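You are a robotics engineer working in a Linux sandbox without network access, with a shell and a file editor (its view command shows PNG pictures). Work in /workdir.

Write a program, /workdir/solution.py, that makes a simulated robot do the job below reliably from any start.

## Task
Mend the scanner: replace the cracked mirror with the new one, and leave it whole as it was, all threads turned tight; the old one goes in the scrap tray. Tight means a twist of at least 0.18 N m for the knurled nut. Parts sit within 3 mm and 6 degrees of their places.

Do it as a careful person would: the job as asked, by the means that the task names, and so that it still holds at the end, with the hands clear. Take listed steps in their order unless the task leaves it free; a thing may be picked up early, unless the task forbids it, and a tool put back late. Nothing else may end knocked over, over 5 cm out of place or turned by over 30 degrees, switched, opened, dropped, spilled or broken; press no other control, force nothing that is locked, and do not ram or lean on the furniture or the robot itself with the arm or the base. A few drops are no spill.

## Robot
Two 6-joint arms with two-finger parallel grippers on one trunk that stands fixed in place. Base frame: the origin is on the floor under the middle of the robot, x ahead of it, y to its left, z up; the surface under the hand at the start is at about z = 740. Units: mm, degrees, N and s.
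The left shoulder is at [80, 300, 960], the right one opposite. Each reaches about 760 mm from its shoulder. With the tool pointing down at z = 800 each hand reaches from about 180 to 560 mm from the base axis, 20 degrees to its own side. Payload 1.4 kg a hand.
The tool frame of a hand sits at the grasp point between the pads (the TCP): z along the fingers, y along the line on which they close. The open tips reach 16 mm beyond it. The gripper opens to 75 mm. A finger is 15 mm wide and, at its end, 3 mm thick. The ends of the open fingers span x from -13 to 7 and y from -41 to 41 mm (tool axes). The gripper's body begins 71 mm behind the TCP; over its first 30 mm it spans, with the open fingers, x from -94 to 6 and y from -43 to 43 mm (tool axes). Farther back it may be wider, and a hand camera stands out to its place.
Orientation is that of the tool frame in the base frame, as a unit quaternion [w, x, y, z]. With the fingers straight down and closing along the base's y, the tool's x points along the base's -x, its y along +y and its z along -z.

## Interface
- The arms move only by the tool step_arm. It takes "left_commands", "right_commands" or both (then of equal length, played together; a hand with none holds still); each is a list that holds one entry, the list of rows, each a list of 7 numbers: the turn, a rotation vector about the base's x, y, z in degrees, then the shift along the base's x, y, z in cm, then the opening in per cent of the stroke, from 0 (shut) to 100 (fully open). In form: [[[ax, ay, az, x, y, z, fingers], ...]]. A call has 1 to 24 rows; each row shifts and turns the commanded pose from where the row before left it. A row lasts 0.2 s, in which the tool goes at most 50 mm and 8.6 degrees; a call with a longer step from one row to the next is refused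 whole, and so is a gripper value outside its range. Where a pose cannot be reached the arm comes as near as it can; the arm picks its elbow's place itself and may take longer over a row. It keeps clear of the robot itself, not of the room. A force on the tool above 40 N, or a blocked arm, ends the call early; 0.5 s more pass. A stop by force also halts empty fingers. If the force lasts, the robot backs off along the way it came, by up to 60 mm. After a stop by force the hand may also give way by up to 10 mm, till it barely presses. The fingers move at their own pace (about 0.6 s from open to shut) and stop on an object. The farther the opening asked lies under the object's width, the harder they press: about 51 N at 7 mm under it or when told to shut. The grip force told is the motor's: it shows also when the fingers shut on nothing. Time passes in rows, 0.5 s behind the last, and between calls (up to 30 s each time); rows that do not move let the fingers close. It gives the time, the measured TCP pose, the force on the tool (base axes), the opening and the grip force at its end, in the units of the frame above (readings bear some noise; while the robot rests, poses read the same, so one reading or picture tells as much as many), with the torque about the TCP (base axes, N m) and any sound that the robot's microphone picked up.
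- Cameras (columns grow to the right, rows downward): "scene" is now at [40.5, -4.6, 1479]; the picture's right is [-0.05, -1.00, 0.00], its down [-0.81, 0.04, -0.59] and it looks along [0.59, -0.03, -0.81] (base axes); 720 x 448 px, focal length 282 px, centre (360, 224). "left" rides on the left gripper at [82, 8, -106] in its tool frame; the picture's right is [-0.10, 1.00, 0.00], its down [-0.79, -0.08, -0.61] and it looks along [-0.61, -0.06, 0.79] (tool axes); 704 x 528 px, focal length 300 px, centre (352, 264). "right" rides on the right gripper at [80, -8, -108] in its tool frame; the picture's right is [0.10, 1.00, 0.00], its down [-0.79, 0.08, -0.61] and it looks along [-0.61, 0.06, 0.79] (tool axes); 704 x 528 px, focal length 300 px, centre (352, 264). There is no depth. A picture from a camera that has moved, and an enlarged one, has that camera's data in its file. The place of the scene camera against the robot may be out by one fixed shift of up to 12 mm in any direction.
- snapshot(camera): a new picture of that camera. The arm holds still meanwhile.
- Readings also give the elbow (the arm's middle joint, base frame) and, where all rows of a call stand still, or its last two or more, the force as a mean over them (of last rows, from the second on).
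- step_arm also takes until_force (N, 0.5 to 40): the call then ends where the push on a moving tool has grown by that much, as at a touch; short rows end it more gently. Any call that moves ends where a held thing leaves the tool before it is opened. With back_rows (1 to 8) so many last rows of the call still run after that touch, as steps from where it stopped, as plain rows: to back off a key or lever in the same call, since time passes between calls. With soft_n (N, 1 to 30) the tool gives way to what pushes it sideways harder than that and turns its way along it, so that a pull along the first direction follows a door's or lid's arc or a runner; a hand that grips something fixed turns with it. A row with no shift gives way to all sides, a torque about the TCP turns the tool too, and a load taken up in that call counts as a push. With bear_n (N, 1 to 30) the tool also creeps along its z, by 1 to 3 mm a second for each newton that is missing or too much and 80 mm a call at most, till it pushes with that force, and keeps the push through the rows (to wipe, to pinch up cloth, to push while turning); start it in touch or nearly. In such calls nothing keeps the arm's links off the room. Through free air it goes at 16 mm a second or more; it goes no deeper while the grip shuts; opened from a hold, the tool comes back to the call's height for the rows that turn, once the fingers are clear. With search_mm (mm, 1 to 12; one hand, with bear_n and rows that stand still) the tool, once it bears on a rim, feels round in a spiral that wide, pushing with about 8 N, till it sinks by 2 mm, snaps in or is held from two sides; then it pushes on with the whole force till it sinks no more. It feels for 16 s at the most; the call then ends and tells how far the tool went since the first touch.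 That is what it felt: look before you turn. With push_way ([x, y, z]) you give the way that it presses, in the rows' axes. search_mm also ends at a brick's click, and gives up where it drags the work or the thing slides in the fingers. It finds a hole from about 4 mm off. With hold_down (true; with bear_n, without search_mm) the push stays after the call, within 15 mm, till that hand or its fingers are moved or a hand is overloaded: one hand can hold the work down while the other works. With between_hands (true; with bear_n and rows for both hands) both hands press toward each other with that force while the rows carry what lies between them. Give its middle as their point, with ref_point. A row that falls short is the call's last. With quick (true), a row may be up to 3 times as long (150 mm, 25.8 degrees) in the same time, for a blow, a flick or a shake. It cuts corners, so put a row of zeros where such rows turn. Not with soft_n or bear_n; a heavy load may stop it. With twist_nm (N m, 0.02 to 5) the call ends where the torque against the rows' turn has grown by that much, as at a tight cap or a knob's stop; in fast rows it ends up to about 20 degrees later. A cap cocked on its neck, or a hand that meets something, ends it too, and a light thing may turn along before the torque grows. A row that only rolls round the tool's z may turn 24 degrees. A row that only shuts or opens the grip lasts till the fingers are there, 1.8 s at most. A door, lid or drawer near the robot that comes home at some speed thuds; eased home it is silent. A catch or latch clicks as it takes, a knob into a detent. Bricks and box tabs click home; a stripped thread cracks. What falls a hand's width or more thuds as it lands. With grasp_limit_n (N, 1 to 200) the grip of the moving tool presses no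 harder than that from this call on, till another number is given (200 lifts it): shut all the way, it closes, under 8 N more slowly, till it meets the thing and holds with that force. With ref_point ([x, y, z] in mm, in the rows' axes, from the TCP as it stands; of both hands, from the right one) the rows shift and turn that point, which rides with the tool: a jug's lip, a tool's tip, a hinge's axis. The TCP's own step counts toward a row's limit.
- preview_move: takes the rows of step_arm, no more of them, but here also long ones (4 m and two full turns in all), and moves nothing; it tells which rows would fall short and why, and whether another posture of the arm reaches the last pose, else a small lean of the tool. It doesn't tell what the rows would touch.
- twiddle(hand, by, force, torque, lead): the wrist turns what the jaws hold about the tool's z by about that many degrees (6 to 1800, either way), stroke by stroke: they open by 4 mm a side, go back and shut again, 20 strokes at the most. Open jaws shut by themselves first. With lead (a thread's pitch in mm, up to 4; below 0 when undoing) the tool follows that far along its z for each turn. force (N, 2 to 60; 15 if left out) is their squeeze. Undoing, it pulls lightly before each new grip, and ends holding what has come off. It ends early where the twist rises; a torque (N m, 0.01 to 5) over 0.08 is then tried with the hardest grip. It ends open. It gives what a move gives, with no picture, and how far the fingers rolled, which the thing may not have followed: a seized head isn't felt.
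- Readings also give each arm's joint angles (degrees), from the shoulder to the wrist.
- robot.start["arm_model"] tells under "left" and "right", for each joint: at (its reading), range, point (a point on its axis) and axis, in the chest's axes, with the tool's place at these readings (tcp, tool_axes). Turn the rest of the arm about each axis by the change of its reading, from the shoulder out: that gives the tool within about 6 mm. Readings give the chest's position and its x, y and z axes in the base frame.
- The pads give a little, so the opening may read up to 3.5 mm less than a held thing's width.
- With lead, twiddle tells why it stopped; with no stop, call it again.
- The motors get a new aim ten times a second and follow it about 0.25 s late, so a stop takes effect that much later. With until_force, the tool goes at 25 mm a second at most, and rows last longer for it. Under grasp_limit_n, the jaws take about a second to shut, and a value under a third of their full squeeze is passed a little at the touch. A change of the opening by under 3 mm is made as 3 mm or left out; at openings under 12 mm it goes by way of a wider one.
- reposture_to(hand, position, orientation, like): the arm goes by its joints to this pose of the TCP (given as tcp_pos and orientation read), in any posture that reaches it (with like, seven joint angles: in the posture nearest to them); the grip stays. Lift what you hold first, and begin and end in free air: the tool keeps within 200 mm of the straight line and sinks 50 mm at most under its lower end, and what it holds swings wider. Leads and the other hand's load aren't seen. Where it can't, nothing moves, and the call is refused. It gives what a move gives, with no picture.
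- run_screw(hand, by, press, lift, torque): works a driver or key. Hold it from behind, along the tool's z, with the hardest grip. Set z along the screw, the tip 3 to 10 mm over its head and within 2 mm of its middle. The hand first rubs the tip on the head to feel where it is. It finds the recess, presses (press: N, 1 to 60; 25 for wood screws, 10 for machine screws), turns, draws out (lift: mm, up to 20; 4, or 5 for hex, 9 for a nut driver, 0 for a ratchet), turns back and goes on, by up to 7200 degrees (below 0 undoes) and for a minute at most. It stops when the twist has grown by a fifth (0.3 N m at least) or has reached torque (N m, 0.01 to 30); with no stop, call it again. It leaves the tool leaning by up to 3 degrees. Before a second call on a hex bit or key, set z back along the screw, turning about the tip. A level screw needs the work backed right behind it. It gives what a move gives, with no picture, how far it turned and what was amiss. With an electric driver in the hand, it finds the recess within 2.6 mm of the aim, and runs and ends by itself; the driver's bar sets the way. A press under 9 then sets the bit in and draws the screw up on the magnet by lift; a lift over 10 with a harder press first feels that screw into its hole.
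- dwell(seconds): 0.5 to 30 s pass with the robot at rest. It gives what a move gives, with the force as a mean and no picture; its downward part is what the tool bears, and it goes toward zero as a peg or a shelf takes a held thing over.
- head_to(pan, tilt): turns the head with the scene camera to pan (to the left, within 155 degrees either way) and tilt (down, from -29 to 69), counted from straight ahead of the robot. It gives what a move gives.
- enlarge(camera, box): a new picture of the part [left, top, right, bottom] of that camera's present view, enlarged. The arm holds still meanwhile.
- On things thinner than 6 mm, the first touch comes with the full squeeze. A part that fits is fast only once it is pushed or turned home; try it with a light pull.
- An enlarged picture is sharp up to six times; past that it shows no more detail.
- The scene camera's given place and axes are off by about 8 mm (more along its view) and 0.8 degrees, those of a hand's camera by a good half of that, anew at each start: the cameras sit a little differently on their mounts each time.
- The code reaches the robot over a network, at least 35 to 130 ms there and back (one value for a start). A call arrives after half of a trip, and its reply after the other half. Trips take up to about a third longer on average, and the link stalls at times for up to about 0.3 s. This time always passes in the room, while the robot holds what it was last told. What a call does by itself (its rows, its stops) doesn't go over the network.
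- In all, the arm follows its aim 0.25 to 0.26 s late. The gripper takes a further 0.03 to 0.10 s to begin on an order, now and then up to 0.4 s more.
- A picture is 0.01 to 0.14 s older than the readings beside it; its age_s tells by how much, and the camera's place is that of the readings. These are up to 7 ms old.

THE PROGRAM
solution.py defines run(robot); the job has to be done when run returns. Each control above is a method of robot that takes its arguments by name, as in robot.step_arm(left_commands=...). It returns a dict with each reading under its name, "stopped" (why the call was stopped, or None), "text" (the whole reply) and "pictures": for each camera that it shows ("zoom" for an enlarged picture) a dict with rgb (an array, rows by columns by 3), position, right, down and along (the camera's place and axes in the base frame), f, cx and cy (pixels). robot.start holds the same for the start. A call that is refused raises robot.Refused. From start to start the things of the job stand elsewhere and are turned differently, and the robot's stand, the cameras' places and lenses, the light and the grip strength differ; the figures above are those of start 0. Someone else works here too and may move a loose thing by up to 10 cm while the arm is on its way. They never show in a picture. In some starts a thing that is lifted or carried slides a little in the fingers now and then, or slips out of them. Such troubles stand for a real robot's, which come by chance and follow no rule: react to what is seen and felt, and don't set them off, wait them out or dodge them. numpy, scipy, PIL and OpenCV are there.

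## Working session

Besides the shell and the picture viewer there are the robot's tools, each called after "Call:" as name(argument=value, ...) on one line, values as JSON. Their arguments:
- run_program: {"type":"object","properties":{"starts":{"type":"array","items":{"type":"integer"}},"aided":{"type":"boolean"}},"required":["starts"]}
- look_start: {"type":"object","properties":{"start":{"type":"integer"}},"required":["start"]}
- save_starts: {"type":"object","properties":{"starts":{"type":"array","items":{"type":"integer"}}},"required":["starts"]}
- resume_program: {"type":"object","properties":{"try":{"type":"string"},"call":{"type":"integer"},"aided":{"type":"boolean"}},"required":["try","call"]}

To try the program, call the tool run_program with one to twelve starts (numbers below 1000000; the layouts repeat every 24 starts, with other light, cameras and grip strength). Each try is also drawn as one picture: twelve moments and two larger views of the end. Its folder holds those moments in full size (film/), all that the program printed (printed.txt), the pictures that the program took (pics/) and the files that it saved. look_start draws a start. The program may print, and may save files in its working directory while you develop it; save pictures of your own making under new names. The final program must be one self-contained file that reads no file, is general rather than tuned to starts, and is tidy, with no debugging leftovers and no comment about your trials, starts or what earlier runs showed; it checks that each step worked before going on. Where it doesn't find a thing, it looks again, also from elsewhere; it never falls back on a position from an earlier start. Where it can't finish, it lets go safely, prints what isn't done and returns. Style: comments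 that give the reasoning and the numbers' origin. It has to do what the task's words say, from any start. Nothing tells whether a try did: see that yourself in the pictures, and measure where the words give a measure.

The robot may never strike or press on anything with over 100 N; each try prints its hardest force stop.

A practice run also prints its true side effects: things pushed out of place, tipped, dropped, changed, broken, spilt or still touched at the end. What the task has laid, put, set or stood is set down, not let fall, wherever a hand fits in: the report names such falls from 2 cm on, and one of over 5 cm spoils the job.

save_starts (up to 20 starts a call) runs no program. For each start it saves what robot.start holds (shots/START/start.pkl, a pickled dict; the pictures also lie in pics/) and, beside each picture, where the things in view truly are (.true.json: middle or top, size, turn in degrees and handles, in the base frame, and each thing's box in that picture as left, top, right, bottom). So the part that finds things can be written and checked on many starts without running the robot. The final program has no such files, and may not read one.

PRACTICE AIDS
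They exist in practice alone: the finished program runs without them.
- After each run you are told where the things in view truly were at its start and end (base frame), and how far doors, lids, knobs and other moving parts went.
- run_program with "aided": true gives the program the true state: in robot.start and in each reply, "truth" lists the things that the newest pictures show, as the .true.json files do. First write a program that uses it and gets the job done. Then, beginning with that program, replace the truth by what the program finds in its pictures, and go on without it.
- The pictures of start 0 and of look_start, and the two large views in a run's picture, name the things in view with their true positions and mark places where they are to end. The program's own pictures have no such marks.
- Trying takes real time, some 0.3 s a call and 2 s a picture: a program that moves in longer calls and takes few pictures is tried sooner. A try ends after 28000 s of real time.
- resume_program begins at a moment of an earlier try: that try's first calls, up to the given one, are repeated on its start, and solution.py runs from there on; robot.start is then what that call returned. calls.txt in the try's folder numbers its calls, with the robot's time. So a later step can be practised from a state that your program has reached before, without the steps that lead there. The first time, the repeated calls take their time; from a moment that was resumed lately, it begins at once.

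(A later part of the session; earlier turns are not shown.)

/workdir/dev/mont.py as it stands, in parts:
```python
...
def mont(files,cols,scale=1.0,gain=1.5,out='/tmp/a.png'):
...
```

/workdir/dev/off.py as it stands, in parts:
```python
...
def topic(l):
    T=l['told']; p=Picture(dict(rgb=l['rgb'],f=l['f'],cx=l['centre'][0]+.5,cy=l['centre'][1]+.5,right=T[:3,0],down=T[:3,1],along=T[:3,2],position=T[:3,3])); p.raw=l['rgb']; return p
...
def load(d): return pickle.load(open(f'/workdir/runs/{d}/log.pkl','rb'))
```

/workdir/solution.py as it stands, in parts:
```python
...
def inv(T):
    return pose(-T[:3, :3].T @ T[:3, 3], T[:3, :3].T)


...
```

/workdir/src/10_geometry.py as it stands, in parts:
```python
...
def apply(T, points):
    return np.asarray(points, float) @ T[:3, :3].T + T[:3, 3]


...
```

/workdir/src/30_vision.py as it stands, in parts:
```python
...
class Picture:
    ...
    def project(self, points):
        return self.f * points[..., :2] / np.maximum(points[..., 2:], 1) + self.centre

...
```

```bash
cd /workdir && cat src/50_planning.py dev/dbg.py dev/ck.py dev/mkres.py dev/off.py
```

```text
# ---------------------------------------------------------------- planning grips and paths

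def block(top, r=0.0, x=0.0, y=0.0, hx=0.0, hy=0.0):
    """An obstacle seen from above: a rectangle of half sizes hx, hy, grown by r, that reaches up to
    'top'. The hand always comes from above, so what lies under an overhang doesn't matter."""
    return [x, y, top, 0.0, hx, hy, r]


def blocks_at(blocks, T):
    blocks = np.array(blocks, float)
    blocks[:, :3] = apply(upright(*T[:3, 3], yaw_of(T)), blocks[:, :3])
    blocks[:, 3] += np.radians(yaw_of(T))
    return blocks


def distances(points, blocks):
    """Level and upward distance of each point from each block."""
    x, y, top, yaw, hx, hy, r = blocks.T
    dx, dy, c, s = points[:, :1] - x, points[:, 1:2] - y, np.cos(yaw), np.sin(yaw)
    level = np.hypot(np.maximum(abs(dx * c + dy * s) - hx, 0), np.maximum(abs(dy * c - dx * s) - hy, 0)) - r
    return np.maximum(level, 0), np.maximum(points[:, 2:] - top, 0)


def finger_points():
    """Points round a finger's cross-sections, closer together than a stud is thick."""
    points = []
    for z in np.r_[15.5:-48:-4, -52:-72:-9]:
        back = np.interp(-z, [-15.5, -7.1, 32.4, 71], [4, -11.6, -47, -84])
        thick = np.interp(-z, [-15.5, 12.7, 31, 71], [3, 7.6, 15, 26])
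        xs, ys = np.linspace(back, 6, 2 + int((6 - back) / 5)), np.linspace(0, thick, 2 + int(thick / 5))
        points += [box(xs, (0, thick), (z,)), box((back, 6), ys, (z,))]
    return np.unique(np.vstack(points), axis=0)


FINGER_POINTS = finger_points()
# The gripper's body, the motor behind it, and the camera with its bracket.
HAND_POINTS = np.vstack([box(np.linspace(-94, 6, 9), np.linspace(-58, 58, 9), (-71,)),
                         box((-94, -44, 6), (-58, 0, 58), (-86, -101)),
                         turned([(40, z) for z in (-125, -150, -175, -200)], -44, n=10),
                         box((66, 86, 106), (-26, 0, 26), (-96, -120, -144)),
                         box((25, 45), (-14, 14), (-112, -140))])


def hand_room(T, width, blocks):
    """How freely the hand stands, where 1 is enough: 3 mm beside and 1.5 mm under the fingers, and
    10 mm round the rest of it, which a tilt of the hand moves farther."""
    half = FINGER_POINTS + [0, width / 2, 0]
    level, up = distances(apply(T, np.vstack([half, half * [1, -1, 1]])), blocks)
    return min(np.hypot(level / 3, up / 1.5).min(), np.hypot(*distances(apply(T, HAND_POINTS), blocks)).min() / 10)


def bearing(arm, p):
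    return np.degrees(np.arctan2(p[1] - arm.base[1], p[0] - arm.base[0]))


def arm_room(arm, T):
    """As hand_room, for the joints: 1 is 4 degrees from the nearest limit."""
    return joint_room(posture(arm.base, arm.reading_for(T, 1))[0]) / 4


PINCH = np.array([0.0, 0.0, 8.0])   # the middle of the pads' wedge-shaped ends, in the tool frame


def pinching(p, yaw, lean):
    """The tool pose that has the pads' ends at p."""
    return tool_pose(p, yaw, lean) @ pose(-PINCH)


def crossing(arm, start, goal, height, extra_lean):
    """Poses from over 'start' to over 'goal', swung round the arm's base no lower than 'height'.
    The hand's yaw is counted from the arm's bearing, so the wrist never rolls through its stop."""
    ends = []
    for T in (start, goal):
        turn = bearing(arm, T[:3, 3])
        ends.append([turn, norm(T[:2, 3] - arm.base[:2]), max(T[2, 3], height), wrap(yaw_of(T) - turn), lean_of(T)])
    first, last = np.array(ends)
    n = 2 + int(max(norm(goal[:2, 3] - start[:2, 3]) / 20, abs(last - first)[3:].max() / 10))
    poses = [raised(start, first[2] - start[2, 3])]
    for s in np.arange(1, n) / n:
        turn, reach, z, yaw, lean = first + (last - first) * s
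        x, y = arm.base[:2] + reach * np.array([np.cos(np.radians(turn)), np.sin(np.radians(turn))])
        poses.append(tool_pose((x, y, z), turn + yaw, lean + extra_lean * np.sin(np.pi * s)))
    return poses + [raised(goal, last[2] - goal[2, 3])]


def route(arm, goal, blocks, load=None):
    """The lowest way to 'goal' that is free for the hand and for its load (points, tool frame):
    straight up, across, straight down. Returns the poses of the crossing."""
    start = arm.tool
    for height in np.arange(min(start[2, 3], goal[2, 3]), 1010, 12):
        for extra_lean in (0, 12):
            poses = crossing(arm, start, goal, height, extra_lean)
            if any(hand_room(T, arm.opening, blocks) < 1.8 or load is not None
                   and np.hypot(*distances(apply(T, load), blocks)).min() < 10 for T in poses):
                break
            if all(arm_room(arm, T) > 0 for T in poses[1:-1]):
                return poses
    raise Trouble(f"the {arm.side} hand finds no free way")

import pickle, time
np.set_printoptions(precision=2, suppress=True, linewidth=200)
LOG=[]
def truth(reply,name): return [t for t in reply.get('truth',[]) if t['name']==name]
def keep(tag,arm,picture,**kw):
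    LOG.append(dict(tag=tag,side=arm.side,rgb=picture.raw,f=picture.f,centre=picture.centre,told=picture.told,mount=arm.mount,tool=arm.tool,width=arm.width,body=arm.survey.body(),**kw))
def dump(): pickle.dump(LOG,open('log.pkl','wb'))
_pi=Picture.__init__
def _init(self,d): _pi(self,d); self.raw=np.asarray(d['rgb'])
Picture.__init__=_init
def look_body(arm,extra=(),wide=False,tag='body',ret=False):
    S=arm.survey; B=S.body()
    pic=arm.picture(apply(inv(arm.tool)@B,box((-75,75),(-50,50),(-46,80)))*1.0 if not wide else apply(inv(arm.tool)@B,box((-95,95),(-70,70),(-56,90))))
    T=inv(arm.tool@arm.mount)@B
    model=BODY+list(extra); others=[(s,inv(arm.mount)) for s in hand_solids(arm.width,2.0)]
    ed=lambda T: body_edges(pic,model,T,others)
    if wide:
        sh=best_shifts(pic,ed(T),grid((30,1.2),(30,1.2),(10,5)),3); fs=[fit(pic,ed,pose(s)@T,[20]*3+[6]*3,(20,14,10,6,4,3,3)) for s in sh]; f=max(fs,key=lambda f:f.count)
    else: f=fit(pic,ed,T,[5]*3+[2]*3,(10,6,4,3,3))
    inn=gap(np.eye(4),inv(T)@f.T)
    if f.share>0.6: S.update(arm,arm.reading,f)
    print('  body',f.count,round(f.share,2),'innov',inn,'body',S.x[:3]); keep(tag,arm,pic,T=f.T)
    return pic
def placed(model,T): return [Solid(apply(T,s.points),s.colour,s.traced) for s in model]
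def show(a,tag=''):
    T=a.tool; b=inv(a.survey.body())@T
    print(tag,'t',a.reply['t'],'inbody',b[:3,3],'yaw %.1f lean %.1f'%(yaw_of(T),lean_of(T)),'F',a.force,'T',a.torque,'w',a.width,a.reply[a.side+'_grasp_force'],a.reply['stopped'])
def extra_text(r):
    skip=('left_','right_','t:','chest','head pan','right joints','left joints')
    return ' | '.join(l for l in r['text'].split('\n') if not l.startswith(skip))
def begin(robot,side='right',lean=20):
    S=Survey(); a=Arm(robot,side,S); other=Arm(robot,'left' if side=='right' else 'right',S)
    other.move(tool_pose([280,other.sign*380,990],0,0))
    t=truth(robot.start,'scanner body')[0]; S.x[:3]=[*t['centre'][:2],t['yaw']]
    c=np.array(t['centre']); az=np.degrees(np.arctan2(*(c-a.base)[1::-1]))
    full=placed(HEAD,pose((0,0,52)))+placed(NUT,pose((52,0,60)))+placed(NUT,pose((-52,0,60)))+placed(WINDOW,pose((0,0,.1)))
    for k,(dy,l) in enumerate(((0,lean),(45,lean-10),(-45,lean-10))):
        T=tool_pose([c[0],c[1],880],az+dy,l)@pose((0,0,-50)); a.move(T)
        if k==0: f=a.calibrate(); print('calib',f.share,gap(a.nominal,a.mount))
        look_body(a,full,wide=k<2)
    return S,a,az,full

import base64, zlib, io
class Proxy:
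    """counts calls"""
    def __init__(s,robot,start=None,n=0):
        s._r=robot; s.start=start or robot.start; s.n=n; s.Refused=robot.Refused; s.last=s.start
    def __getattr__(s,name):
        f=getattr(s._r,name)
        def g(**kw):
            s.n+=1; s.last=f(**kw); return s.last
        return g
class _P(pickle.Pickler):
    def persistent_id(s,o):
        if isinstance(o,Proxy): return 'robot'
        if isinstance(o,type) and globals().get(o.__name__) is o and o.__module__==Proxy.__module__: return 'cls:'+o.__name__
        return None
def checkpoint(job,tag):
    r=job.robot; st={k:v for k,v in r.start.items() if k!='pictures'}
    st['pictures']={c:dict(p,rgb=np.zeros_like(p['rgb'])) for c,p in r.start['pictures'].items()}
    b=io.BytesIO(); _P(b,2).dump(job)
    open(f'state_{tag}.pkl','wb').write(zlib.compress(pickle.dumps((r.n,st,b.getvalue())),9))
    print('== checkpoint',tag,'call',r.n,'t',job.arms['right'].reply['t'])
def restore(robot,blob):
    n,st,b=pickle.loads(zlib.decompress(base64.b64decode(blob))); r=Proxy(robot,st,n)
    class U(pickle.Unpickler):
        def persistent_load(s,i): return r if i=='robot' else globals()[i[4:]]
    return U(io.BytesIO(b)).load()
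import sys,base64,zlib,pickle,glob
f=glob.glob(f'/workdir/runs/{sys.argv[1]}*/state_{sys.argv[2]}.pkl')[0]
b=open(f,'rb').read()
open('/workdir/dev/res.py','w').write(f'\nSTATE={base64.b64encode(b).decode()!r}\n')
print(f,'call',pickle.loads(zlib.decompress(b))[0],len(b))
import sys,glob,pickle,time
for f in sorted(glob.glob('/workdir/src/*.py')): exec(compile(open(f).read(),f,'exec'))
sys.path.insert(0,'/workdir/dev')
from mont import mont
np.set_printoptions(precision=2, suppress=True, linewidth=200)
def placed(model,T): return [Solid(apply(T,s.points),s.colour,s.traced) for s in model]
def topic(l):
    T=l['told']; p=Picture(dict(rgb=l['rgb'],f=l['f'],cx=l['centre'][0]+.5,cy=l['centre'][1]+.5,right=T[:3,0],down=T[:3,1],along=T[:3,2],position=T[:3,3])); p.raw=l['rgb']; return p
def draw(pic,edges,gain=1.4,im=None):
    if im is None: im=np.ascontiguousarray((255*(pic.raw/255.)**(1/gain)).astype('uint8'))
    pts,n,c=edges
    if len(pts)==0: return im
    uv=pic.project(pts); off,st=pic.edges(uv,n,c,3)
    for u,g in zip(uv,(abs(off)<1.5)&(st>2.5)): cv2.circle(im,tuple(np.round(u*16).astype(int)),18,(0,255,0) if g else (255,0,0),-1,cv2.LINE_AA,4)
    return im
def load(d): return pickle.load(open(f'/workdir/runs/{d}/log.pkl','rb'))
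```

```bash
cd /workdir && cat dev/j0.py dev/e7.py dev/e8.py dev/e9.py dev/e10.py dev/t1.py dev/mont.py dev/p1.py; nproc; free -g
```

```text
BODYB=[block(0,0,hx=67.5,hy=42.5),block(4.7,32.6)]+[b for x in(-52,52) for b in (block(52,5,x),block(74,3,x))]
class Part:
    def __init__(s,name,model,blocks,width,pinch,seat,lift):
        s.name,s.model,s.blocks,s.width,s.pinch,s.seat,s.lift=name,model,blocks,width,pinch,seat,lift
        s.T=None; s.held=None
        s.foot=np.vstack([turned([(b[6],0)],x,n=12) for b in blocks for x in(-b[4],b[4])])
class Job:
    def __init__(s,robot):
        s.robot=robot; s.survey=Survey(); s.arms={k:Arm(robot,k,s.survey) for k in('left','right')}
        s.nuts=[Part('nut',NUT,[block(14.4,13.3)],26.6,11,pose((x,0,60)),25) for x in(52,-52)]
        s.head=Part('head',HEAD,[block(8,29.7),block(8,11.7,hx=52),block(8,21,hx=26),block(32,16)],32,19,pose((0,0,52)),30)
        s.window=Part('window',WINDOW,[block(52,28)],56,36,pose((0,0,0)),55)
        s.shield=Part('shield',SHIELD,[block(18,23.5)],47,15.5,pose((0,0,0)),55)
        s.old=Part('old',[Solid(cylinder(14.5,0,48),traced=False)],[block(3,19.5),block(48,14.5)],29,15.5,pose((0,0,0)),40)
        s.new=Part('new',[Solid(cylinder(14.5,0,48),traced=False)],[block(3,19.5),block(48,14.5)],29,15.5,pose((0,0,0)),40)
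        s.parts=s.nuts+[s.head,s.window,s.shield,s.old,s.new]; s.fixed=[block(TABLE,5000)]
    def place(s,part):
        if part.held is not None: return part.held[0].tool@part.held[1]
        return s.survey.body()@part.seat if part.T is None else part.T
    def blocks(s,*without):
        return np.vstack([s.fixed,blocks_at(BODYB,s.survey.body())]+[blocks_at(p.blocks,s.place(p)) for p in s.parts if p not in without and p.held is None])
    def extras(s):
        B=inv(s.survey.body())
        return [x for p in s.parts if p.T is None or p.held is not None for x in placed(p.model,B@s.place(p)@pose((0,0,.1)))]
    def look(s,arm,tag='body',wide=False): return look_body(arm,s.extras(),wide,tag)
    def travel(s,arm,goal,part=None):
        load=None if part is None else apply(part.held[1],part.foot)
        poses=route(arm,goal,s.blocks(),load)
        if poses[0][2,3]-arm.tool[2,3]>3: arm.move(poses[0])
        ok=arm.move(*poses[1:],goal,mm=35,degrees=8)
        if not ok: print('TRAVEL STOP',arm.reply['stopped'],extra_text(arm.reply)[:200])
    def grasp_for(s,arm,part,places):
        best=None; bl=s.blocks(part)
        for lean in range(10,46,5):
            tot=0; ys=[]
            for T in places:
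                p=apply(T,[0,0,part.pinch]); az=bearing(arm,p)
                sc=[(min(1.5,arm_room(arm,pinching(p,az+y,lean)),arm_room(arm,pinching(p+[0,0,part.lift],az+y,lean)),hand_room(pinching(p,az+y,lean),part.width+12,bl))-abs(y)/400,y) for y in range(-100,101,10)]
                ys.append(max(sc))
            tot=min(ys)[0]-abs(lean-15)/100
            if best is None or tot>best[0]: best=(tot,lean,[y for _,y in ys])
        print('grasp',part.name,best); return best[1],best[2]
    def near(s,arm,tag,T,r=45,h=60):
        pic=arm.picture(apply(inv(arm.tool)@T,box((-r,r),(-r,r),(-3,h)))); keep(tag,arm,pic,P=T); return pic
    def pick(s,arm,part,lean,yaw):
        def G(dz=0):
            p=apply(s.place(part),[0,0,part.pinch]); return pinching(p+[0,0,dz],bearing(arm,p)+yaw,lean)
        top=max(b[2] for b in part.blocks); over=top-part.pinch+22
        arm.opening=min(75,part.width+14); s.travel(arm,G(over))
        if part.T is None: s.look(arm,'pre_'+part.name)
        else: s.near(arm,'pre_'+part.name,s.place(part))
        arm.settle(G(over),0.8,3); arm.move(G(),mm=10); arm.settle(G(),0.7,3); show(arm,'at')
        arm.play([np.zeros(6)]*3,[part.width-5.5]*3); show(arm,'gripped')
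        part.held=(arm,inv(G())@s.place(part))
        arm.move(G(8),mm=4); arm.move(G(part.lift),mm=10); show(arm,'lifted')
        s.near(arm,'held_'+part.name,s.place(part),32 if part is not s.head else 65,top)
    def put(s,arm,part,T,lean,yaw,over=3,force=None):
        p=apply(T,[0,0,part.pinch]); G=pinching(p,bearing(arm,p)+yaw,lean)
        s.travel(arm,raised(G,20),part); arm.settle(raised(G,20),0.8,2); show(arm,'above')
        s.near(arm,'held2_'+part.name,s.place(part),32 if part is not s.head else 65,max(b[2] for b in part.blocks))
        arm.move(raised(G,6),mm=7)
        if force: arm.move(raised(G,-8),mm=2,until_force=force); print('  touch',gap(G,arm.tool)[:3],arm.force,arm.reply['stopped'])
        else:
            for k in range(5):
                arm.play([np.r_[0,0,-2.5,0,0,0],np.zeros(6),np.zeros(6)]); print('  down cmd',6-2.5*(k+1),gap(G,arm.tool)[:3],arm.force,arm.reply['stopped'])
            arm.play([np.r_[0,0,max(0,6.5+gap(G,arm.tool)[2]-1),0,0,0]])
        T=s.place(part); part.held=None; part.T=upright(T[0,3],T[1,3],p[2]-part.pinch,yaw_of(T))
        arm.play([np.zeros(6)]*3,[min(75,part.width+14)]*3)
        top=max(b[2] for b in part.blocks)
        arm.move(raised(G,top-part.pinch+22),mm=12); s.near(arm,'put_'+part.name,part.T,45 if part is not s.head else 70)
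        r=s.robot.snapshot(camera=arm.side); print('  put',part.T[:3,3],[(t['name'],t['centre'],t['yaw'],t['tilt']) for t in r['truth'] if 'centre' in t and norm(np.array(t['centre'][:2])-part.T[:2,3])<40])
    def nut_grasp(s,arm,nut,yaw,lean,rise=0):
        p=apply(s.survey.body()@nut.seat,[0,0,nut.pinch+rise]); return pinching(p,bearing(arm,p)+yaw,lean)
    def undo(s,arm,nut,lean=15,A=100):
        G=lambda y,h=0:s.nut_grasp(arm,nut,y,lean,h)
        arm.opening=40; s.travel(arm,G(-A,25)); s.look(arm); arm.settle(G(-A,25),0.8,3); arm.move(G(-A),mm=8); h=0
        while True:
            arm.settle(G(-A,h),0.8,2)
            ys=np.linspace(-A,A,14); st=arm.steps_along([G(y,min(6,h+(y+A)/360)) for y in ys[1:]],60,25)
            arm.play([np.zeros(6)]*2+st,[22.5]*(2+len(st)),quick=True); h+=2*A/360
            if h>6.6: break
            st=arm.steps_along([G(y,min(6,h)) for y in np.linspace(A,-A,10)[1:]],80,25)
            arm.play([np.zeros(6)]*2+st,[38]*(2+len(st)),quick=True)
        nut.held=(arm,inv(G(A,6))@raised(s.survey.body()@nut.seat,6))
        for dz in(8,10,14,31): arm.move(G(A,dz),mm=4); print('  lift',dz,gap(G(A,dz),arm.tool)[:3],arm.force,arm.width)
        s.near(arm,'held_nut',s.place(nut),25,15); s.look(arm)
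def opening(robot):
    job=Job(robot); S=job.survey; a=job.arms['right']; other=job.arms['left']
    other.move(tool_pose([280,380,990],0,0))
    t=truth(robot.start,'scanner body')[0]; S.x[:3]=[*t['centre'][:2],t['yaw']]
    c=np.array(t['centre']); az=bearing(a,c)
    t=truth(robot.start,'mirror')[0]; job.new.T=upright(*t['centre'][:2],TABLE,t['yaw'])
    t=truth(robot.start,'scrap tray')[0]; job.tray=upright(*t['centre'][:2],TABLE,t['yaw'])
    job.fixed+=list(blocks_at([block(30,1.5,x,0,0,54) for x in(-64,64)]+[block(30,1.5,0,y,64,0) for y in(-54,54)],job.tray))
    for k,(dy,l) in enumerate(((0,20),(45,10),(-45,10))):
        a.move(tool_pose([c[0],c[1],880],az+dy,l)@pose((0,0,-50)))
        if k==0: f=a.calibrate(); print('calib',f.share,gap(a.nominal,a.mount))
        job.look(a,wide=k<2)
        if k:
            sc=Picture(robot.start['pictures']['scene']); keep('hand',a,Picture(robot.enlarge(camera='scene',box=frame(robot.start['pictures']['scene'],apply(inv(sc.told)@a.tool,np.vstack([HAND_POINTS,FINGER_POINTS]))))['pictures']['zoom']))
    return job
def run(robot):
    try: main(Proxy(robot))
    finally: dump()
def main(robot):
    job=opening(robot); a=job.arms['right']
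    spots=[(345,-440),(390,-470),(440,-400),(360,-350),(450,-310)]
    for k,n in enumerate(job.nuts):
        job.undo(a,n); checkpoint(job,f'nut{k}')
        job.put(a,n,upright(*spots[k],TABLE),15,[0],force=(None,4)[k]) if False else job.put(a,n,upright(*spots[k],TABLE),15,0,force=(None,4)[k])
    checkpoint(job,'nutsoff')
    for k,p in enumerate((job.head,job.window,job.shield,job.old)):
        T=upright(*spots[k+2],TABLE) if k<3 else raised(job.tray,4)
        lean,ys=job.grasp_for(a,p,[job.place(p),T])
        job.pick(a,p,lean,ys[0]); job.look(a,'off_'+p.name)
        job.put(a,p,T,lean,ys[1],force=(None,3,5,4)[k]); checkpoint(job,p.name)
def run(robot):
    try: main(restore(robot,STATE))
    finally: dump()
def main(job):
    a=job.arms['right']; robot=job.robot; nut=job.nuts[0]; a.take(robot.dwell(seconds=.5)); A=100; lean=15
    G=lambda y,h=0:job.nut_grasp(a,nut,y,lean,h)
    def tr():
        r=robot.snapshot(camera='right'); return [(t['name'][:3],t['centre'],t['yaw'],t['tilt']) for t in r['truth'] if t['name']=='scanner body' or t['name']=='knurled nut' and norm(t['centre'][:2]-G(0)[:2,3])<30]
    def st(tag,T): print(tag,gap(T,a.tool),'F',a.force,'Tz',a.torque[2],'w',a.width,a.reply['right_grasp_force'],(a.reply['stopped'] or '')[:70],a.reply['t'])
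    a.move(G(A,17),mm=5); a.settle(G(A,17),.4); st('over',G(A,17))
    for h in (12,9,6,4): a.move(G(A,h),mm=2); st('down %d'%h,G(A,6))
    h=6
    for k in range(14):
        a.settle(G(A,h),0.8,2) if k else None
        ys=np.linspace(A,-A,14); s=a.steps_along([G(y,max(0,h+(y-A)/360-1)) for y in ys[1:]],60,25)
        g=22.5 if k==0 else 24.3
        ok=a.play([np.zeros(6)]*2+s,[g]*(2+len(s)),quick=True,twist_nm=0.15); h=max(0,h-2*A/360); st('stroke %d'%k,G(-A,h))
        y0=wrap(yaw_of(a.tool)-yaw_of(G(0)))
        s=a.steps_along([G(y,h) for y in np.linspace(y0,A,10)[1:]],80,25)
        a.play([np.zeros(6)]*2+s,[38]*(2+len(s)),quick=True); print('   ',tr())
        if not ok and k>6: break
    a.settle(G(A,0),.6); checkpoint(job,'snug'); a.play([np.zeros(6)]*4,[21]*4); st('grip',G(A))
    for k in range(1,16):
        s=gap(a.reading_for(G(A-2*k+2)),a.reading_for(G(A-2*k))); a.play([s,s*0,s*0]); st('cmd %d'%(-2*k),G(A))
        if k%3==0: print('   ',tr())
        if abs(a.torque[2])>0.7: break
    a.play([np.zeros(6)]*3,[38]*3); st('open',G(A)); print('   ',tr())
def run(robot):
    try: main(restore(robot,STATE))
    finally: dump()
def main(job):
    a=job.arms['right']; robot=job.robot; nut=job.nuts[0]; a.take(robot.dwell(seconds=.5)); A=100; lean=15
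    G=lambda y,h=0:job.nut_grasp(a,nut,y,lean,h)
    def tr():
        r=robot.snapshot(camera='right'); return [(t['name'][:3],t['centre'],t['yaw']) for t in r['truth'] if t['name']=='scanner body' or t['name']=='knurled nut' and norm(t['centre'][:2]-G(0)[:2,3])<30]
    def st(tag,T): print(tag,'%.1f'%gap(T,a.tool)[5],'F',a.force,'T',a.torque,'w',a.width,a.reply['right_grasp_force'],(a.reply['stopped'] or '')[:70])
    a.play([np.zeros(6)]*4,[0]*4); st('grip',G(A))
    for k in range(1,21):
        s=gap(a.reading_for(G(A-4*k+4)),a.reading_for(G(A-4*k))); a.play([s/2,s/2]); st('cmd %d'%(-4*k),G(A))
        if k%3==0: print('   ',tr())
        if abs(a.torque[2])>0.8: break
    a.play([np.zeros(6)]*3,[38]*3); st('open',G(A)); print('   ',tr())
    for k in range(21,25):
        s=gap(a.reading_for(G(A-4*k+4)),a.reading_for(G(A-4*k))); a.play([s/2,s/2]); st('free %d'%(-4*k),G(A))
    a.settle(G(0)); a.play([np.zeros(6)]*4,[0]*4); st('grip',G(0))
    for k in range(1,13):
        s=gap(a.reading_for(G(4*k-4)),a.reading_for(G(4*k))); a.play([s/2,s/2]); st('undo %d'%(4*k),G(0))
        if k%3==0: print('   ',tr())
def run(robot):
    try: main(Proxy(robot))
    finally: dump()
def aside(arm):
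    b=arm.sign*65; return tool_pose(np.r_[arm.base[:2]+260*np.array([np.cos(np.radians(b)),np.sin(np.radians(b))]),990],b,0)
def viewpoint(job,arm,c,turn,distance):
    bl=job.blocks()
    for back in range(distance,distance+250,30):
        for lean in (15,25,35,45):
            T=tool_pose(c,bearing(arm,c)+turn,lean)@pose((0,0,-back))
            if arm_room(arm,T)>1 and hand_room(T,75,bl)>3: return T
def main(robot):
    job=Job(robot); S=job.survey; a=job.arms['right']; l=job.arms['left']
    t=truth(robot.start,'scanner body')[0]; S.x[:3]=[*t['centre'][:2],t['yaw']]; c=np.r_[t['centre'][:2],800]
    job.new.T=upright(0,0,0)
    for arm in (a,l): job.travel(arm,aside(arm))
    r=robot.head_to(pan=-10,tilt=53); print(list(r['pictures']))
    r=robot.snapshot(camera='scene'); lens=r['pictures']['scene']; sc=Picture(lens); keep('scene',a,sc,truth=r['truth'])
    def zoom(tag,pts): keep(tag,a,Picture(robot.enlarge(camera='scene',box=frame(lens,apply(inv(sc.told),pts)))['pictures']['zoom']))
    zoom('table',box((250,760),(-650,400),(740,)))
    m=truth(r,'mirror')[0]; job.new.T=upright(*m['centre'][:2],TABLE,m['yaw'])
    t=truth(r,'scan scrap')[0]; job.tray=upright(*t['top'][:2],TABLE,t['yaw'])
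    zoom('zbody',c+box((-90,90),(-90,90),(-60,70))); zoom('zmirror',apply(job.new.T,box((-50,50),(-50,50),(0,50))))
    for k,dy in enumerate((0,45,-45)):
        job.travel(a,viewpoint(job,a,c,dy,130))
        if k==0: f=a.calibrate(); print('calib',f.share)
        job.look(a,wide=k<2)
    off=S.body()[:2,3]-c[:2]; job.new.T[:2,3]+=off; job.tray[:2,3]+=off
    for dy,d in ((0,130),(60,70),(-60,70)):
        T=viewpoint(job,a,apply(job.new.T,[0,0,24]),dy,d)
        if T is None: continue
        job.travel(a,T); job.near(a,'new',job.new.T,140 if d>100 else 40)
    job.travel(a,viewpoint(job,a,apply(job.tray,[0,0,24]),0,110)); job.near(a,'tray',job.tray,100,30)
exec(open('/workdir/dev/off.py').read())
def camT(l,key='P'): return inv(l['tool']@l['mount'])@l[key]
def fingers(l,m=1.5): return [(s,inv(l['mount'])) for s in hand_solids(l['width'],m)]
rng=np.random.default_rng(0)
L=load('009_start9'); M=dict(nut=NUT,head=HEAD,window=WINDOW,shield=SHIELD,old=MIRROR,new=MIRROR); PIN=dict(nut=11,head=19,window=36,shield=15.5,old=15.5)
ims=[]
for i,l in enumerate(L):
    k=l['tag'].split('_')
    if k[0] in('held','held2'):
        pic=topic(l); F=inv(l['mount'])@pose(PINCH)@pose((0,0,0),np.diag([-1.,1,-1])@rot([0,lean_of(l['tool']),0])); K=inv(F)@camT(l)
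        ed=lambda T:visible_edges(pic,M[k[1]],T@K,fingers(l,1))
        sp=[2,.7,2,.7,1,3]; t0=time.time(); f=search(pic,ed,F,sp,3 if k[1]!='shield' else 9,axis=1); t1=time.time()-t0; out=[]
        for _ in range(3):
            E=F@nudge(rng.uniform(-1,1,6)*[7,.5,7,.5,12,1]); t0=time.time(); g=search(pic,ed,E,[2,.7,2,.7,2,3],12,range(-15,16,3),axis=1); d=gap(np.eye(4),inv(f.T@K)@g.T@K); out.append('%.2f %.1f/%.1f'%(g.share,norm(d[:3]),norm(d[3:5])))
        print(i,l['tag'],f.count,'%.2f'%f.share,gap(np.eye(4),inv(F)@f.T),'%.2fs %.2fs'%(t1,time.time()-t0),out); ims.append(draw(pic,ed(f.T),1.2))
for r in ['009_start9','013_start24']+[f'014_start{k}' for k in (27,28,29,33,35)]:
  for i,l in enumerate(load(r)):
    k=l['tag'].split('_')
    if k[0] in('put','new'):
        pic=topic(l); T=camT(l); oth=fingers(l)+[(s,camT(l,'body')) for s in BODY]+([(s,camT(l,'body')@pose((0,0,52))) for s in HEAD] if k[0]=='new' else [])
        ed=lambda T:visible_edges(pic,M[k[-1]],T,oth); sp=[3,3,2,.3,.3,5]
        f=search(pic,ed,T,sp,10); E=T@upright(*rng.uniform(-70,70,2),0,rng.uniform(-180,180)); t0=time.time()
        turns=dict(head=range(0,180,10),old=range(0,360,30),new=range(0,360,30)).get(k[-1],(0,))
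        g=search(pic,ed,E,sp[:5]+[15],110,turns,tries=6); d=gap(np.eye(4),inv(f.T)@g.T)
        print(r,i,l['tag'],f.count,'%.2f'%f.share,gap(np.eye(4),inv(T)@f.T)[[0,1,2,5]],'| wide %.2f %.1f/%.1f %.1fs'%(g.share,norm(d[:3]),d[5],time.time()-t0))
mont([x[80:500,130:570] for x in ims],4,0.9,1)
import sys, numpy as np
from PIL import Image, ImageDraw
def mont(files,cols,scale=1.0,gain=1.5,out='/tmp/a.png'):
    ims=[Image.open(f).convert('RGB') if isinstance(f,str) else Image.fromarray(f) for f in files]
    W=int(max(i.size[0] for i in ims)*scale); H=int(max(i.size[1] for i in ims)*scale)
    rows=(len(ims)+cols-1)//cols
    o=Image.new('RGB',(cols*W,rows*H))
    for k,i in enumerate(ims):
        i=i.resize((int(i.size[0]*scale),int(i.size[1]*scale)),Image.LANCZOS)
        i=Image.fromarray((255*np.clip(np.array(i)/255.,0,1)**(1/gain)).astype('uint8'))
        if isinstance(files[k],str): ImageDraw.Draw(i).text((3,3),files[k].split('/')[-1],fill=(255,255,0))
        o.paste(i,((k%cols)*W,(k//cols)*H))
    o.save(out)
if __name__=='__main__':
    mont(sys.argv[3:],int(sys.argv[1]),float(sys.argv[2]))
exec(open('/workdir/dev/off.py').read())
import json
class R: pass
BODYB=[block(0,0,hx=67.5,hy=42.5)]+[b for x in(-52,52) for b in (block(52,5,x),block(74,3,x))]
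HEADB=[block(8,29.7),block(8,11.7,hx=52),block(8,21,hx=26),block(32,16)]
NUTB=[block(14.4,13.3)]
FLOOR=np.array([block(TABLE,5000)])
for k in range(12):
    r=R(); r.start=pickle.load(open(f'/workdir/shots/{k}/start.pkl','rb'))
    d={t['name']:t for t in json.load(open(f'/workdir/shots/{k}/pics/000_scene.true.json'))['things']}
    S=Survey(); arms=[Arm(r,s,S) for s in('right','left')]
    B=upright(*d['scanner body']['centre'][:2],DECK,d['scanner body']['yaw'])
    t0=time.time(); out=[]
    for x in(-52,52):
        bl=np.vstack([FLOOR,blocks_at(BODYB[:2]+BODYB[3:4],B),blocks_at(HEADB,B@pose((0,0,52))),blocks_at(NUTB,B@pose((-x,0,66)))])
        p=apply(B,[x,0,71])
        for a in arms:
            best=(0,)
            for lean in range(10,46,5):
                ys=np.arange(-110,111,10); az=bearing(a,p)
                ok=np.array([arm_room(a,pinching(p+[0,0,8],az+y,lean))>1 and hand_room(pinching(p,az+y,lean),36,bl)>1 for y in ys])
                run=0
                for i,o in enumerate(ok):
                    run=run+1 if o else 0
                    if (run-1)*10>best[0]: best=((run-1)*10,lean,int(ys[i]))
            out.append((a.side[0],int(norm(p[:2]-a.base[:2])),best))
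    print(k,out,round(time.time()-t0,1))
    a=arms[0]
    if 'mirror' in d:
        p=np.r_[d['mirror']['centre'][:2],TABLE+15.5]; az=bearing(a,p); bl=np.vstack([FLOOR,blocks_at(BODYB,B)])
        print('   mirror',int(norm(p[:2]-a.base[:2])),{lean:(lambda ys:(min(ys),max(ys),len(ys)) if ys else None)([y for y in range(-110,111,10) if arm_room(a,pinching(p,az+y,lean))>1 and arm_room(a,pinching(p+[0,0,40],az+y,lean))>1 and hand_room(pinching(p,az+y,lean),44,bl)>1]) for lean in range(10,46,5)})
2
               total        used        free      shared  buff/cache   available
Mem:               3           0           3           0           0           3
Swap:              0           0           0
```

View /workdir/start0/pics/000_scene.png

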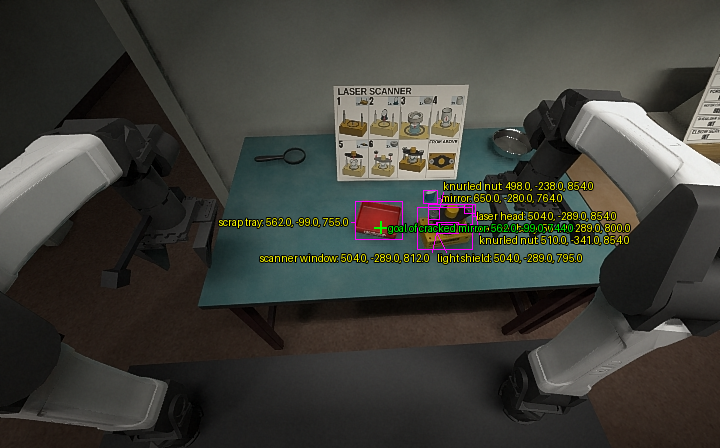

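```bash
cd /workdir && cat > dev/v1.py <<'EOF'
exec(open('/workdir/dev/off.py').read())
ims=[]
for k in range(24,36):
    L=load(f'012_start{k}'); ims.append(L[0]['rgb'][40:340,100:620]); 
    t={x['name']:x for x in L[0]['truth']}
    def c(n,key='centre'): return (np.round(t[n][key][:2]).astype(int).tolist(),round(t[n].get('yaw',0))) if n in t else None
    print(k-24,'body',c('scanner body'),'mirror',c('mirror'),'tray',c('scan scrap','top'),[ (n,np.round(x.get('centre',x.get('top'))).astype(int).tolist()) for n,x in t.items() if n not in('scanner body','mirror','scan scrap','scrap tray','knurled nut','laser head','scanner window','light shield','cracked mirror')])
mont(ims,3,1.25,1.3)
EOF
python3 dev/v1.py
```

```text
0 body ([504, -289], -83) mirror ([650, -280], 129) tray ([562, -98], -106) []
1 body ([495, -231], -82) mirror ([653, -197], -175) tray ([526, -19], 65) []
2 body ([450, -145], -102) mirror ([603, -217], 120) tray ([499, 53], -57) []
3 body ([537, -282], -125) mirror ([576, -426], 16) tray ([511, 47], -86) []
4 body ([461, -65], -95) mirror ([575, -60], -149) tray ([552, 259], -91) []
5 body ([487, 30], -178) mirror ([520, -178], 131) tray ([607, 251], -64) []
6 body ([464, -395], -168) mirror ([430, -524], 161) tray ([429, -161], -65) []
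7 body ([488, -70], -22) mirror ([474, -222], -27) tray ([538, 96], -81) []
8 body ([467, -108], -25) mirror ([439, -379], -60) tray ([427, 132], -120) []
9 body ([382, -205], -58) mirror ([575, -216], 86) tray ([478, -15], -112) []
10 body ([377, -111], -137) mirror ([583, -148], -54) tray ([458, 92], 104) []
11 body ([506, -284], -119) mirror ([342, -141], -120) tray ([516, 6], 2) []
```

View /tmp/a.png

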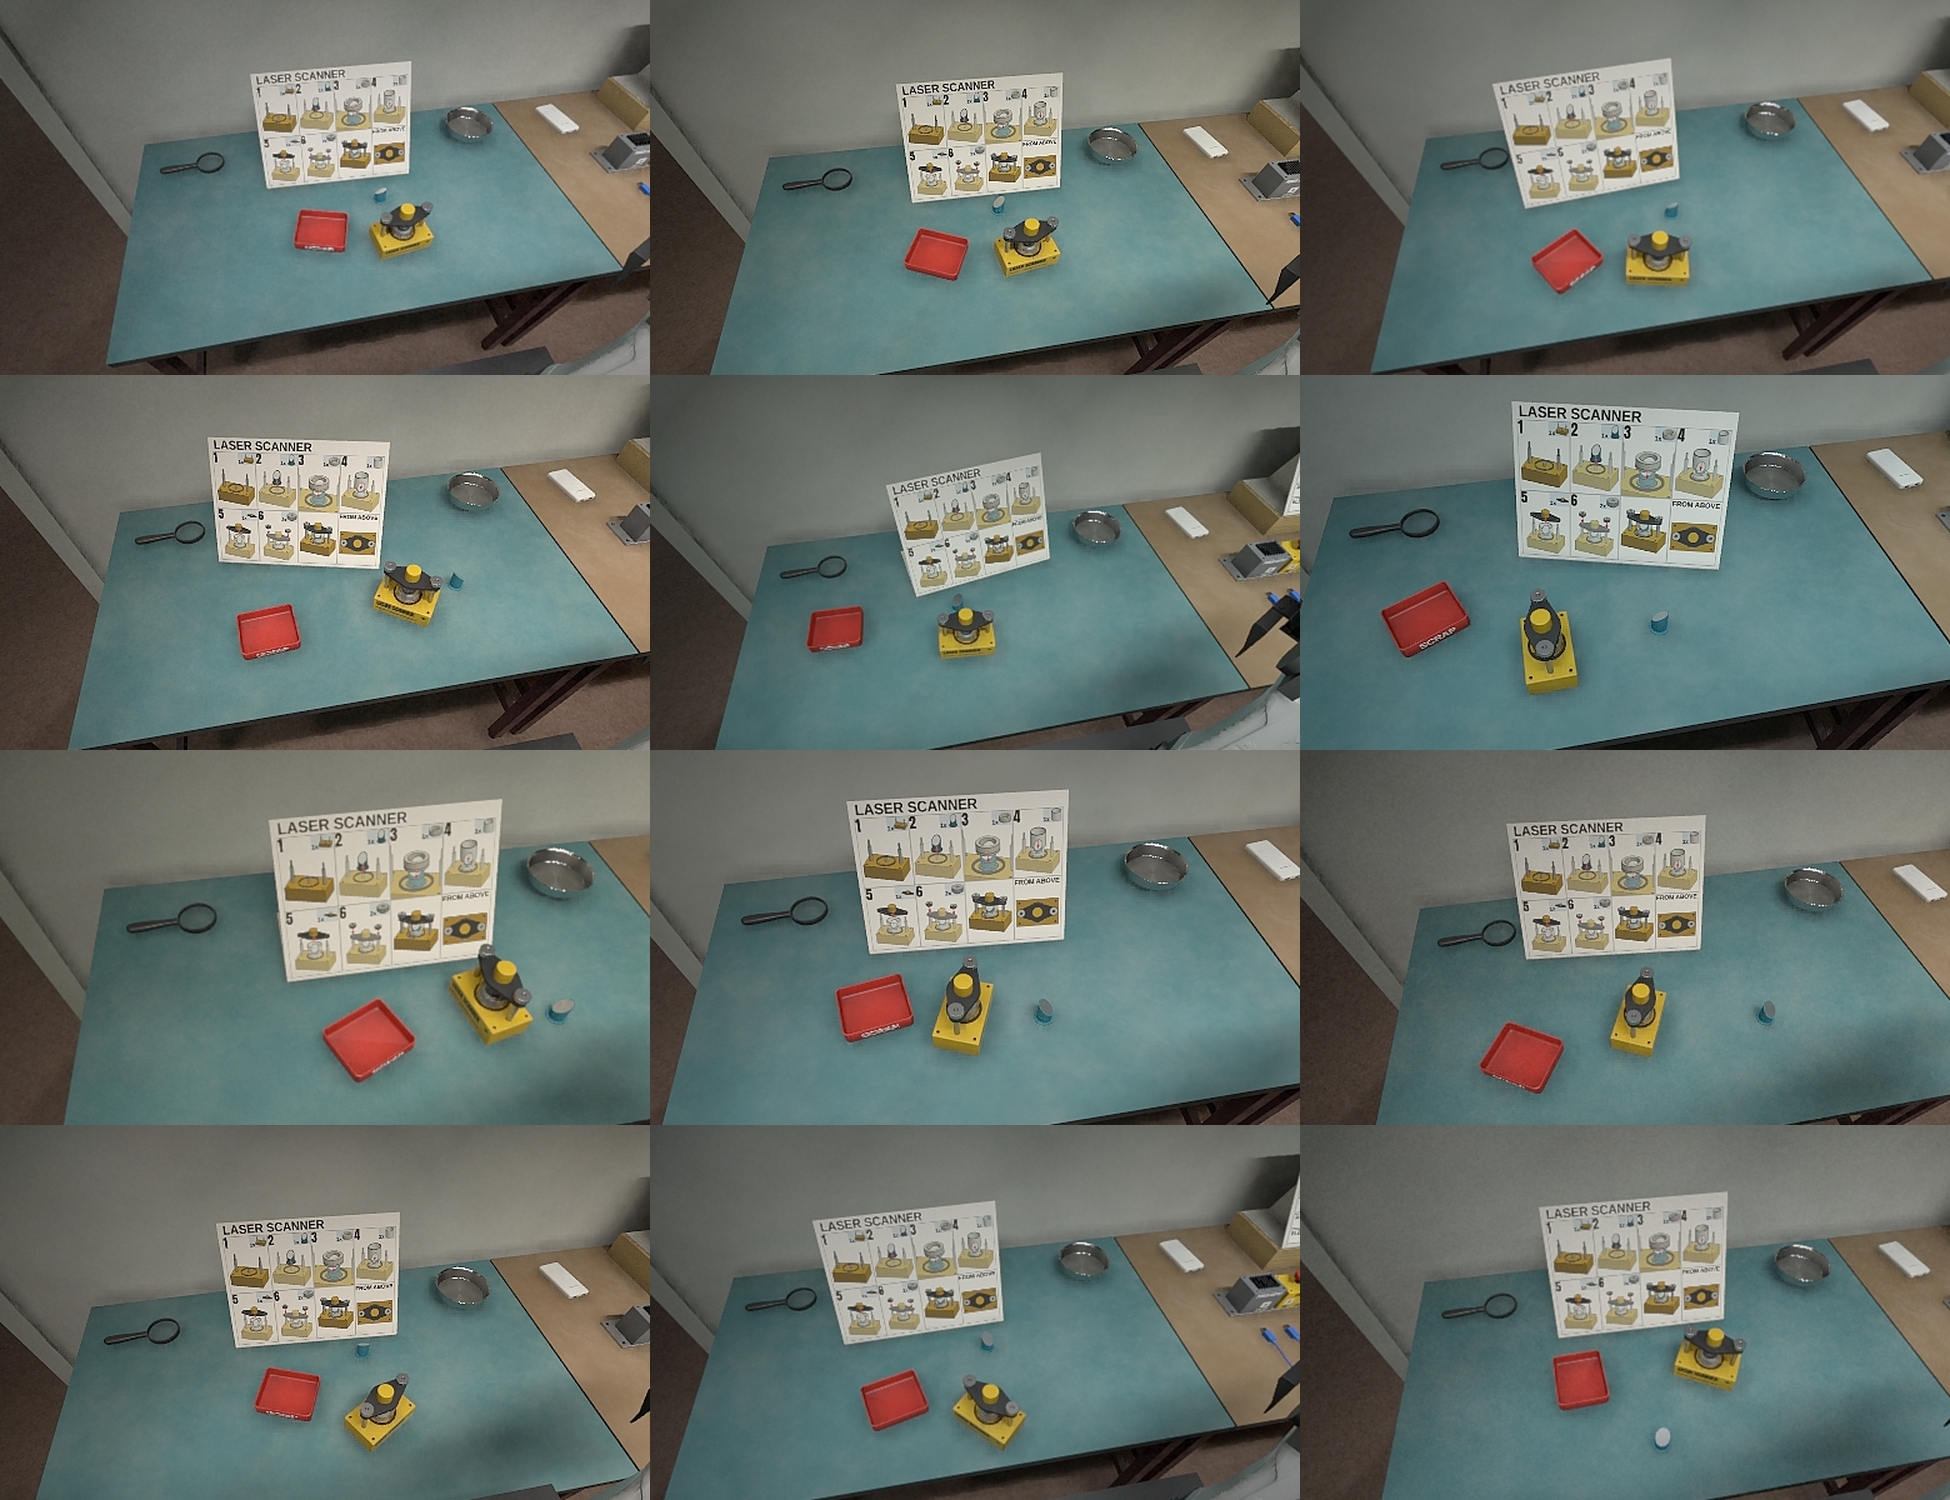

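```bash
cd /workdir && cat > dev/v2.py <<'EOF'
exec(open('/workdir/dev/off.py').read())
def px(l,p,r=2):
    pic=topic(l); u=pic.project(apply(inv(pic.told),np.array([p],float)))[0]; return u
for k in list(range(24,36)):
    L=load(f'012_start{k}'); print(k,[ (l['tag'],l['rgb'].shape,round(l['f'])) for l in L])
ims=[]
for r in ['013_start24']+[f'014_start{k}' for k in (27,28,29,33,35)]:
    L=load(r); print(r,[(l['tag'],round(l['f'])) for l in L])
    ims+=[l['rgb'] for l in L if l['tag'] in('table','zmirror')]
mont(ims,4,0.68,1.2)
EOF
python3 dev/v2.py
```

```text
24 [('scene', (448, 720, 3), 280), ('table', (448, 720, 3), 479)]
25 [('scene', (448, 720, 3), 287), ('table', (448, 720, 3), 480)]
26 [('scene', (448, 720, 3), 289), ('table', (448, 720, 3), 480)]
27 [('scene', (448, 720, 3), 302), ('table', (448, 720, 3), 482)]
28 [('scene', (448, 720, 3), 269), ('table', (448, 720, 3), 479)]
29 [('scene', (448, 720, 3), 368), ('table', (448, 720, 3), 486)]
30 [('scene', (448, 720, 3), 372), ('table', (448, 720, 3), 486)]
31 [('scene', (448, 720, 3), 354), ('table', (448, 720, 3), 485)]
32 [('scene', (448, 720, 3), 314), ('table', (448, 720, 3), 482)]
33 [('scene', (448, 720, 3), 291), ('table', (448, 720, 3), 480)]
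34 [('scene', (448, 720, 3), 295), ('table', (448, 720, 3), 480)]
35 [('scene', (448, 720, 3), 308), ('table', (448, 720, 3), 482)]
013_start24 [('scene', 280), ('table', 479), ('zbody', 1120), ('zmirror', 1120), ('body', 473), ('body', 477), ('body', 525), ('new', 356), ('new', 876), ('new', 905), ('tray', 513)]
014_start27 [('scene', 302), ('table', 482), ('zbody', 1210), ('zmirror', 1210), ('body', 492), ('body', 503), ('body', 644), ('new', 327), ('new', 690), ('new', 856), ('tray', 528)]
014_start28 [('scene', 269), ('table', 479), ('zbody', 1077), ('zmirror', 1077), ('body', 491), ('body', 506), ('body', 621), ('new', 300), ('new', 699), ('new', 751), ('tray', 523)]
014_start29 [('scene', 368), ('table', 486), ('zbody', 1197), ('zmirror', 1470), ('body', 497), ('body', 472), ('body', 546), ('new', 300), ('new', 660), ('new', 746), ('tray', 683)]
014_start33 [('scene', 291), ('table', 479), ('zbody', 1097), ('zmirror', 1164), ('body', 458), ('body', 481), ('body', 516), ('new', 300), ('new', 723), ('new', 639), ('tray', 504)]
014_start35 [('scene', 308), ('table', 482), ('zbody', 1218), ('zmirror', 1232), ('body', 486), ('body', 498), ('body', 647), ('new', 336), ('new', 688), ('new', 796), ('tray', 521)]
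```

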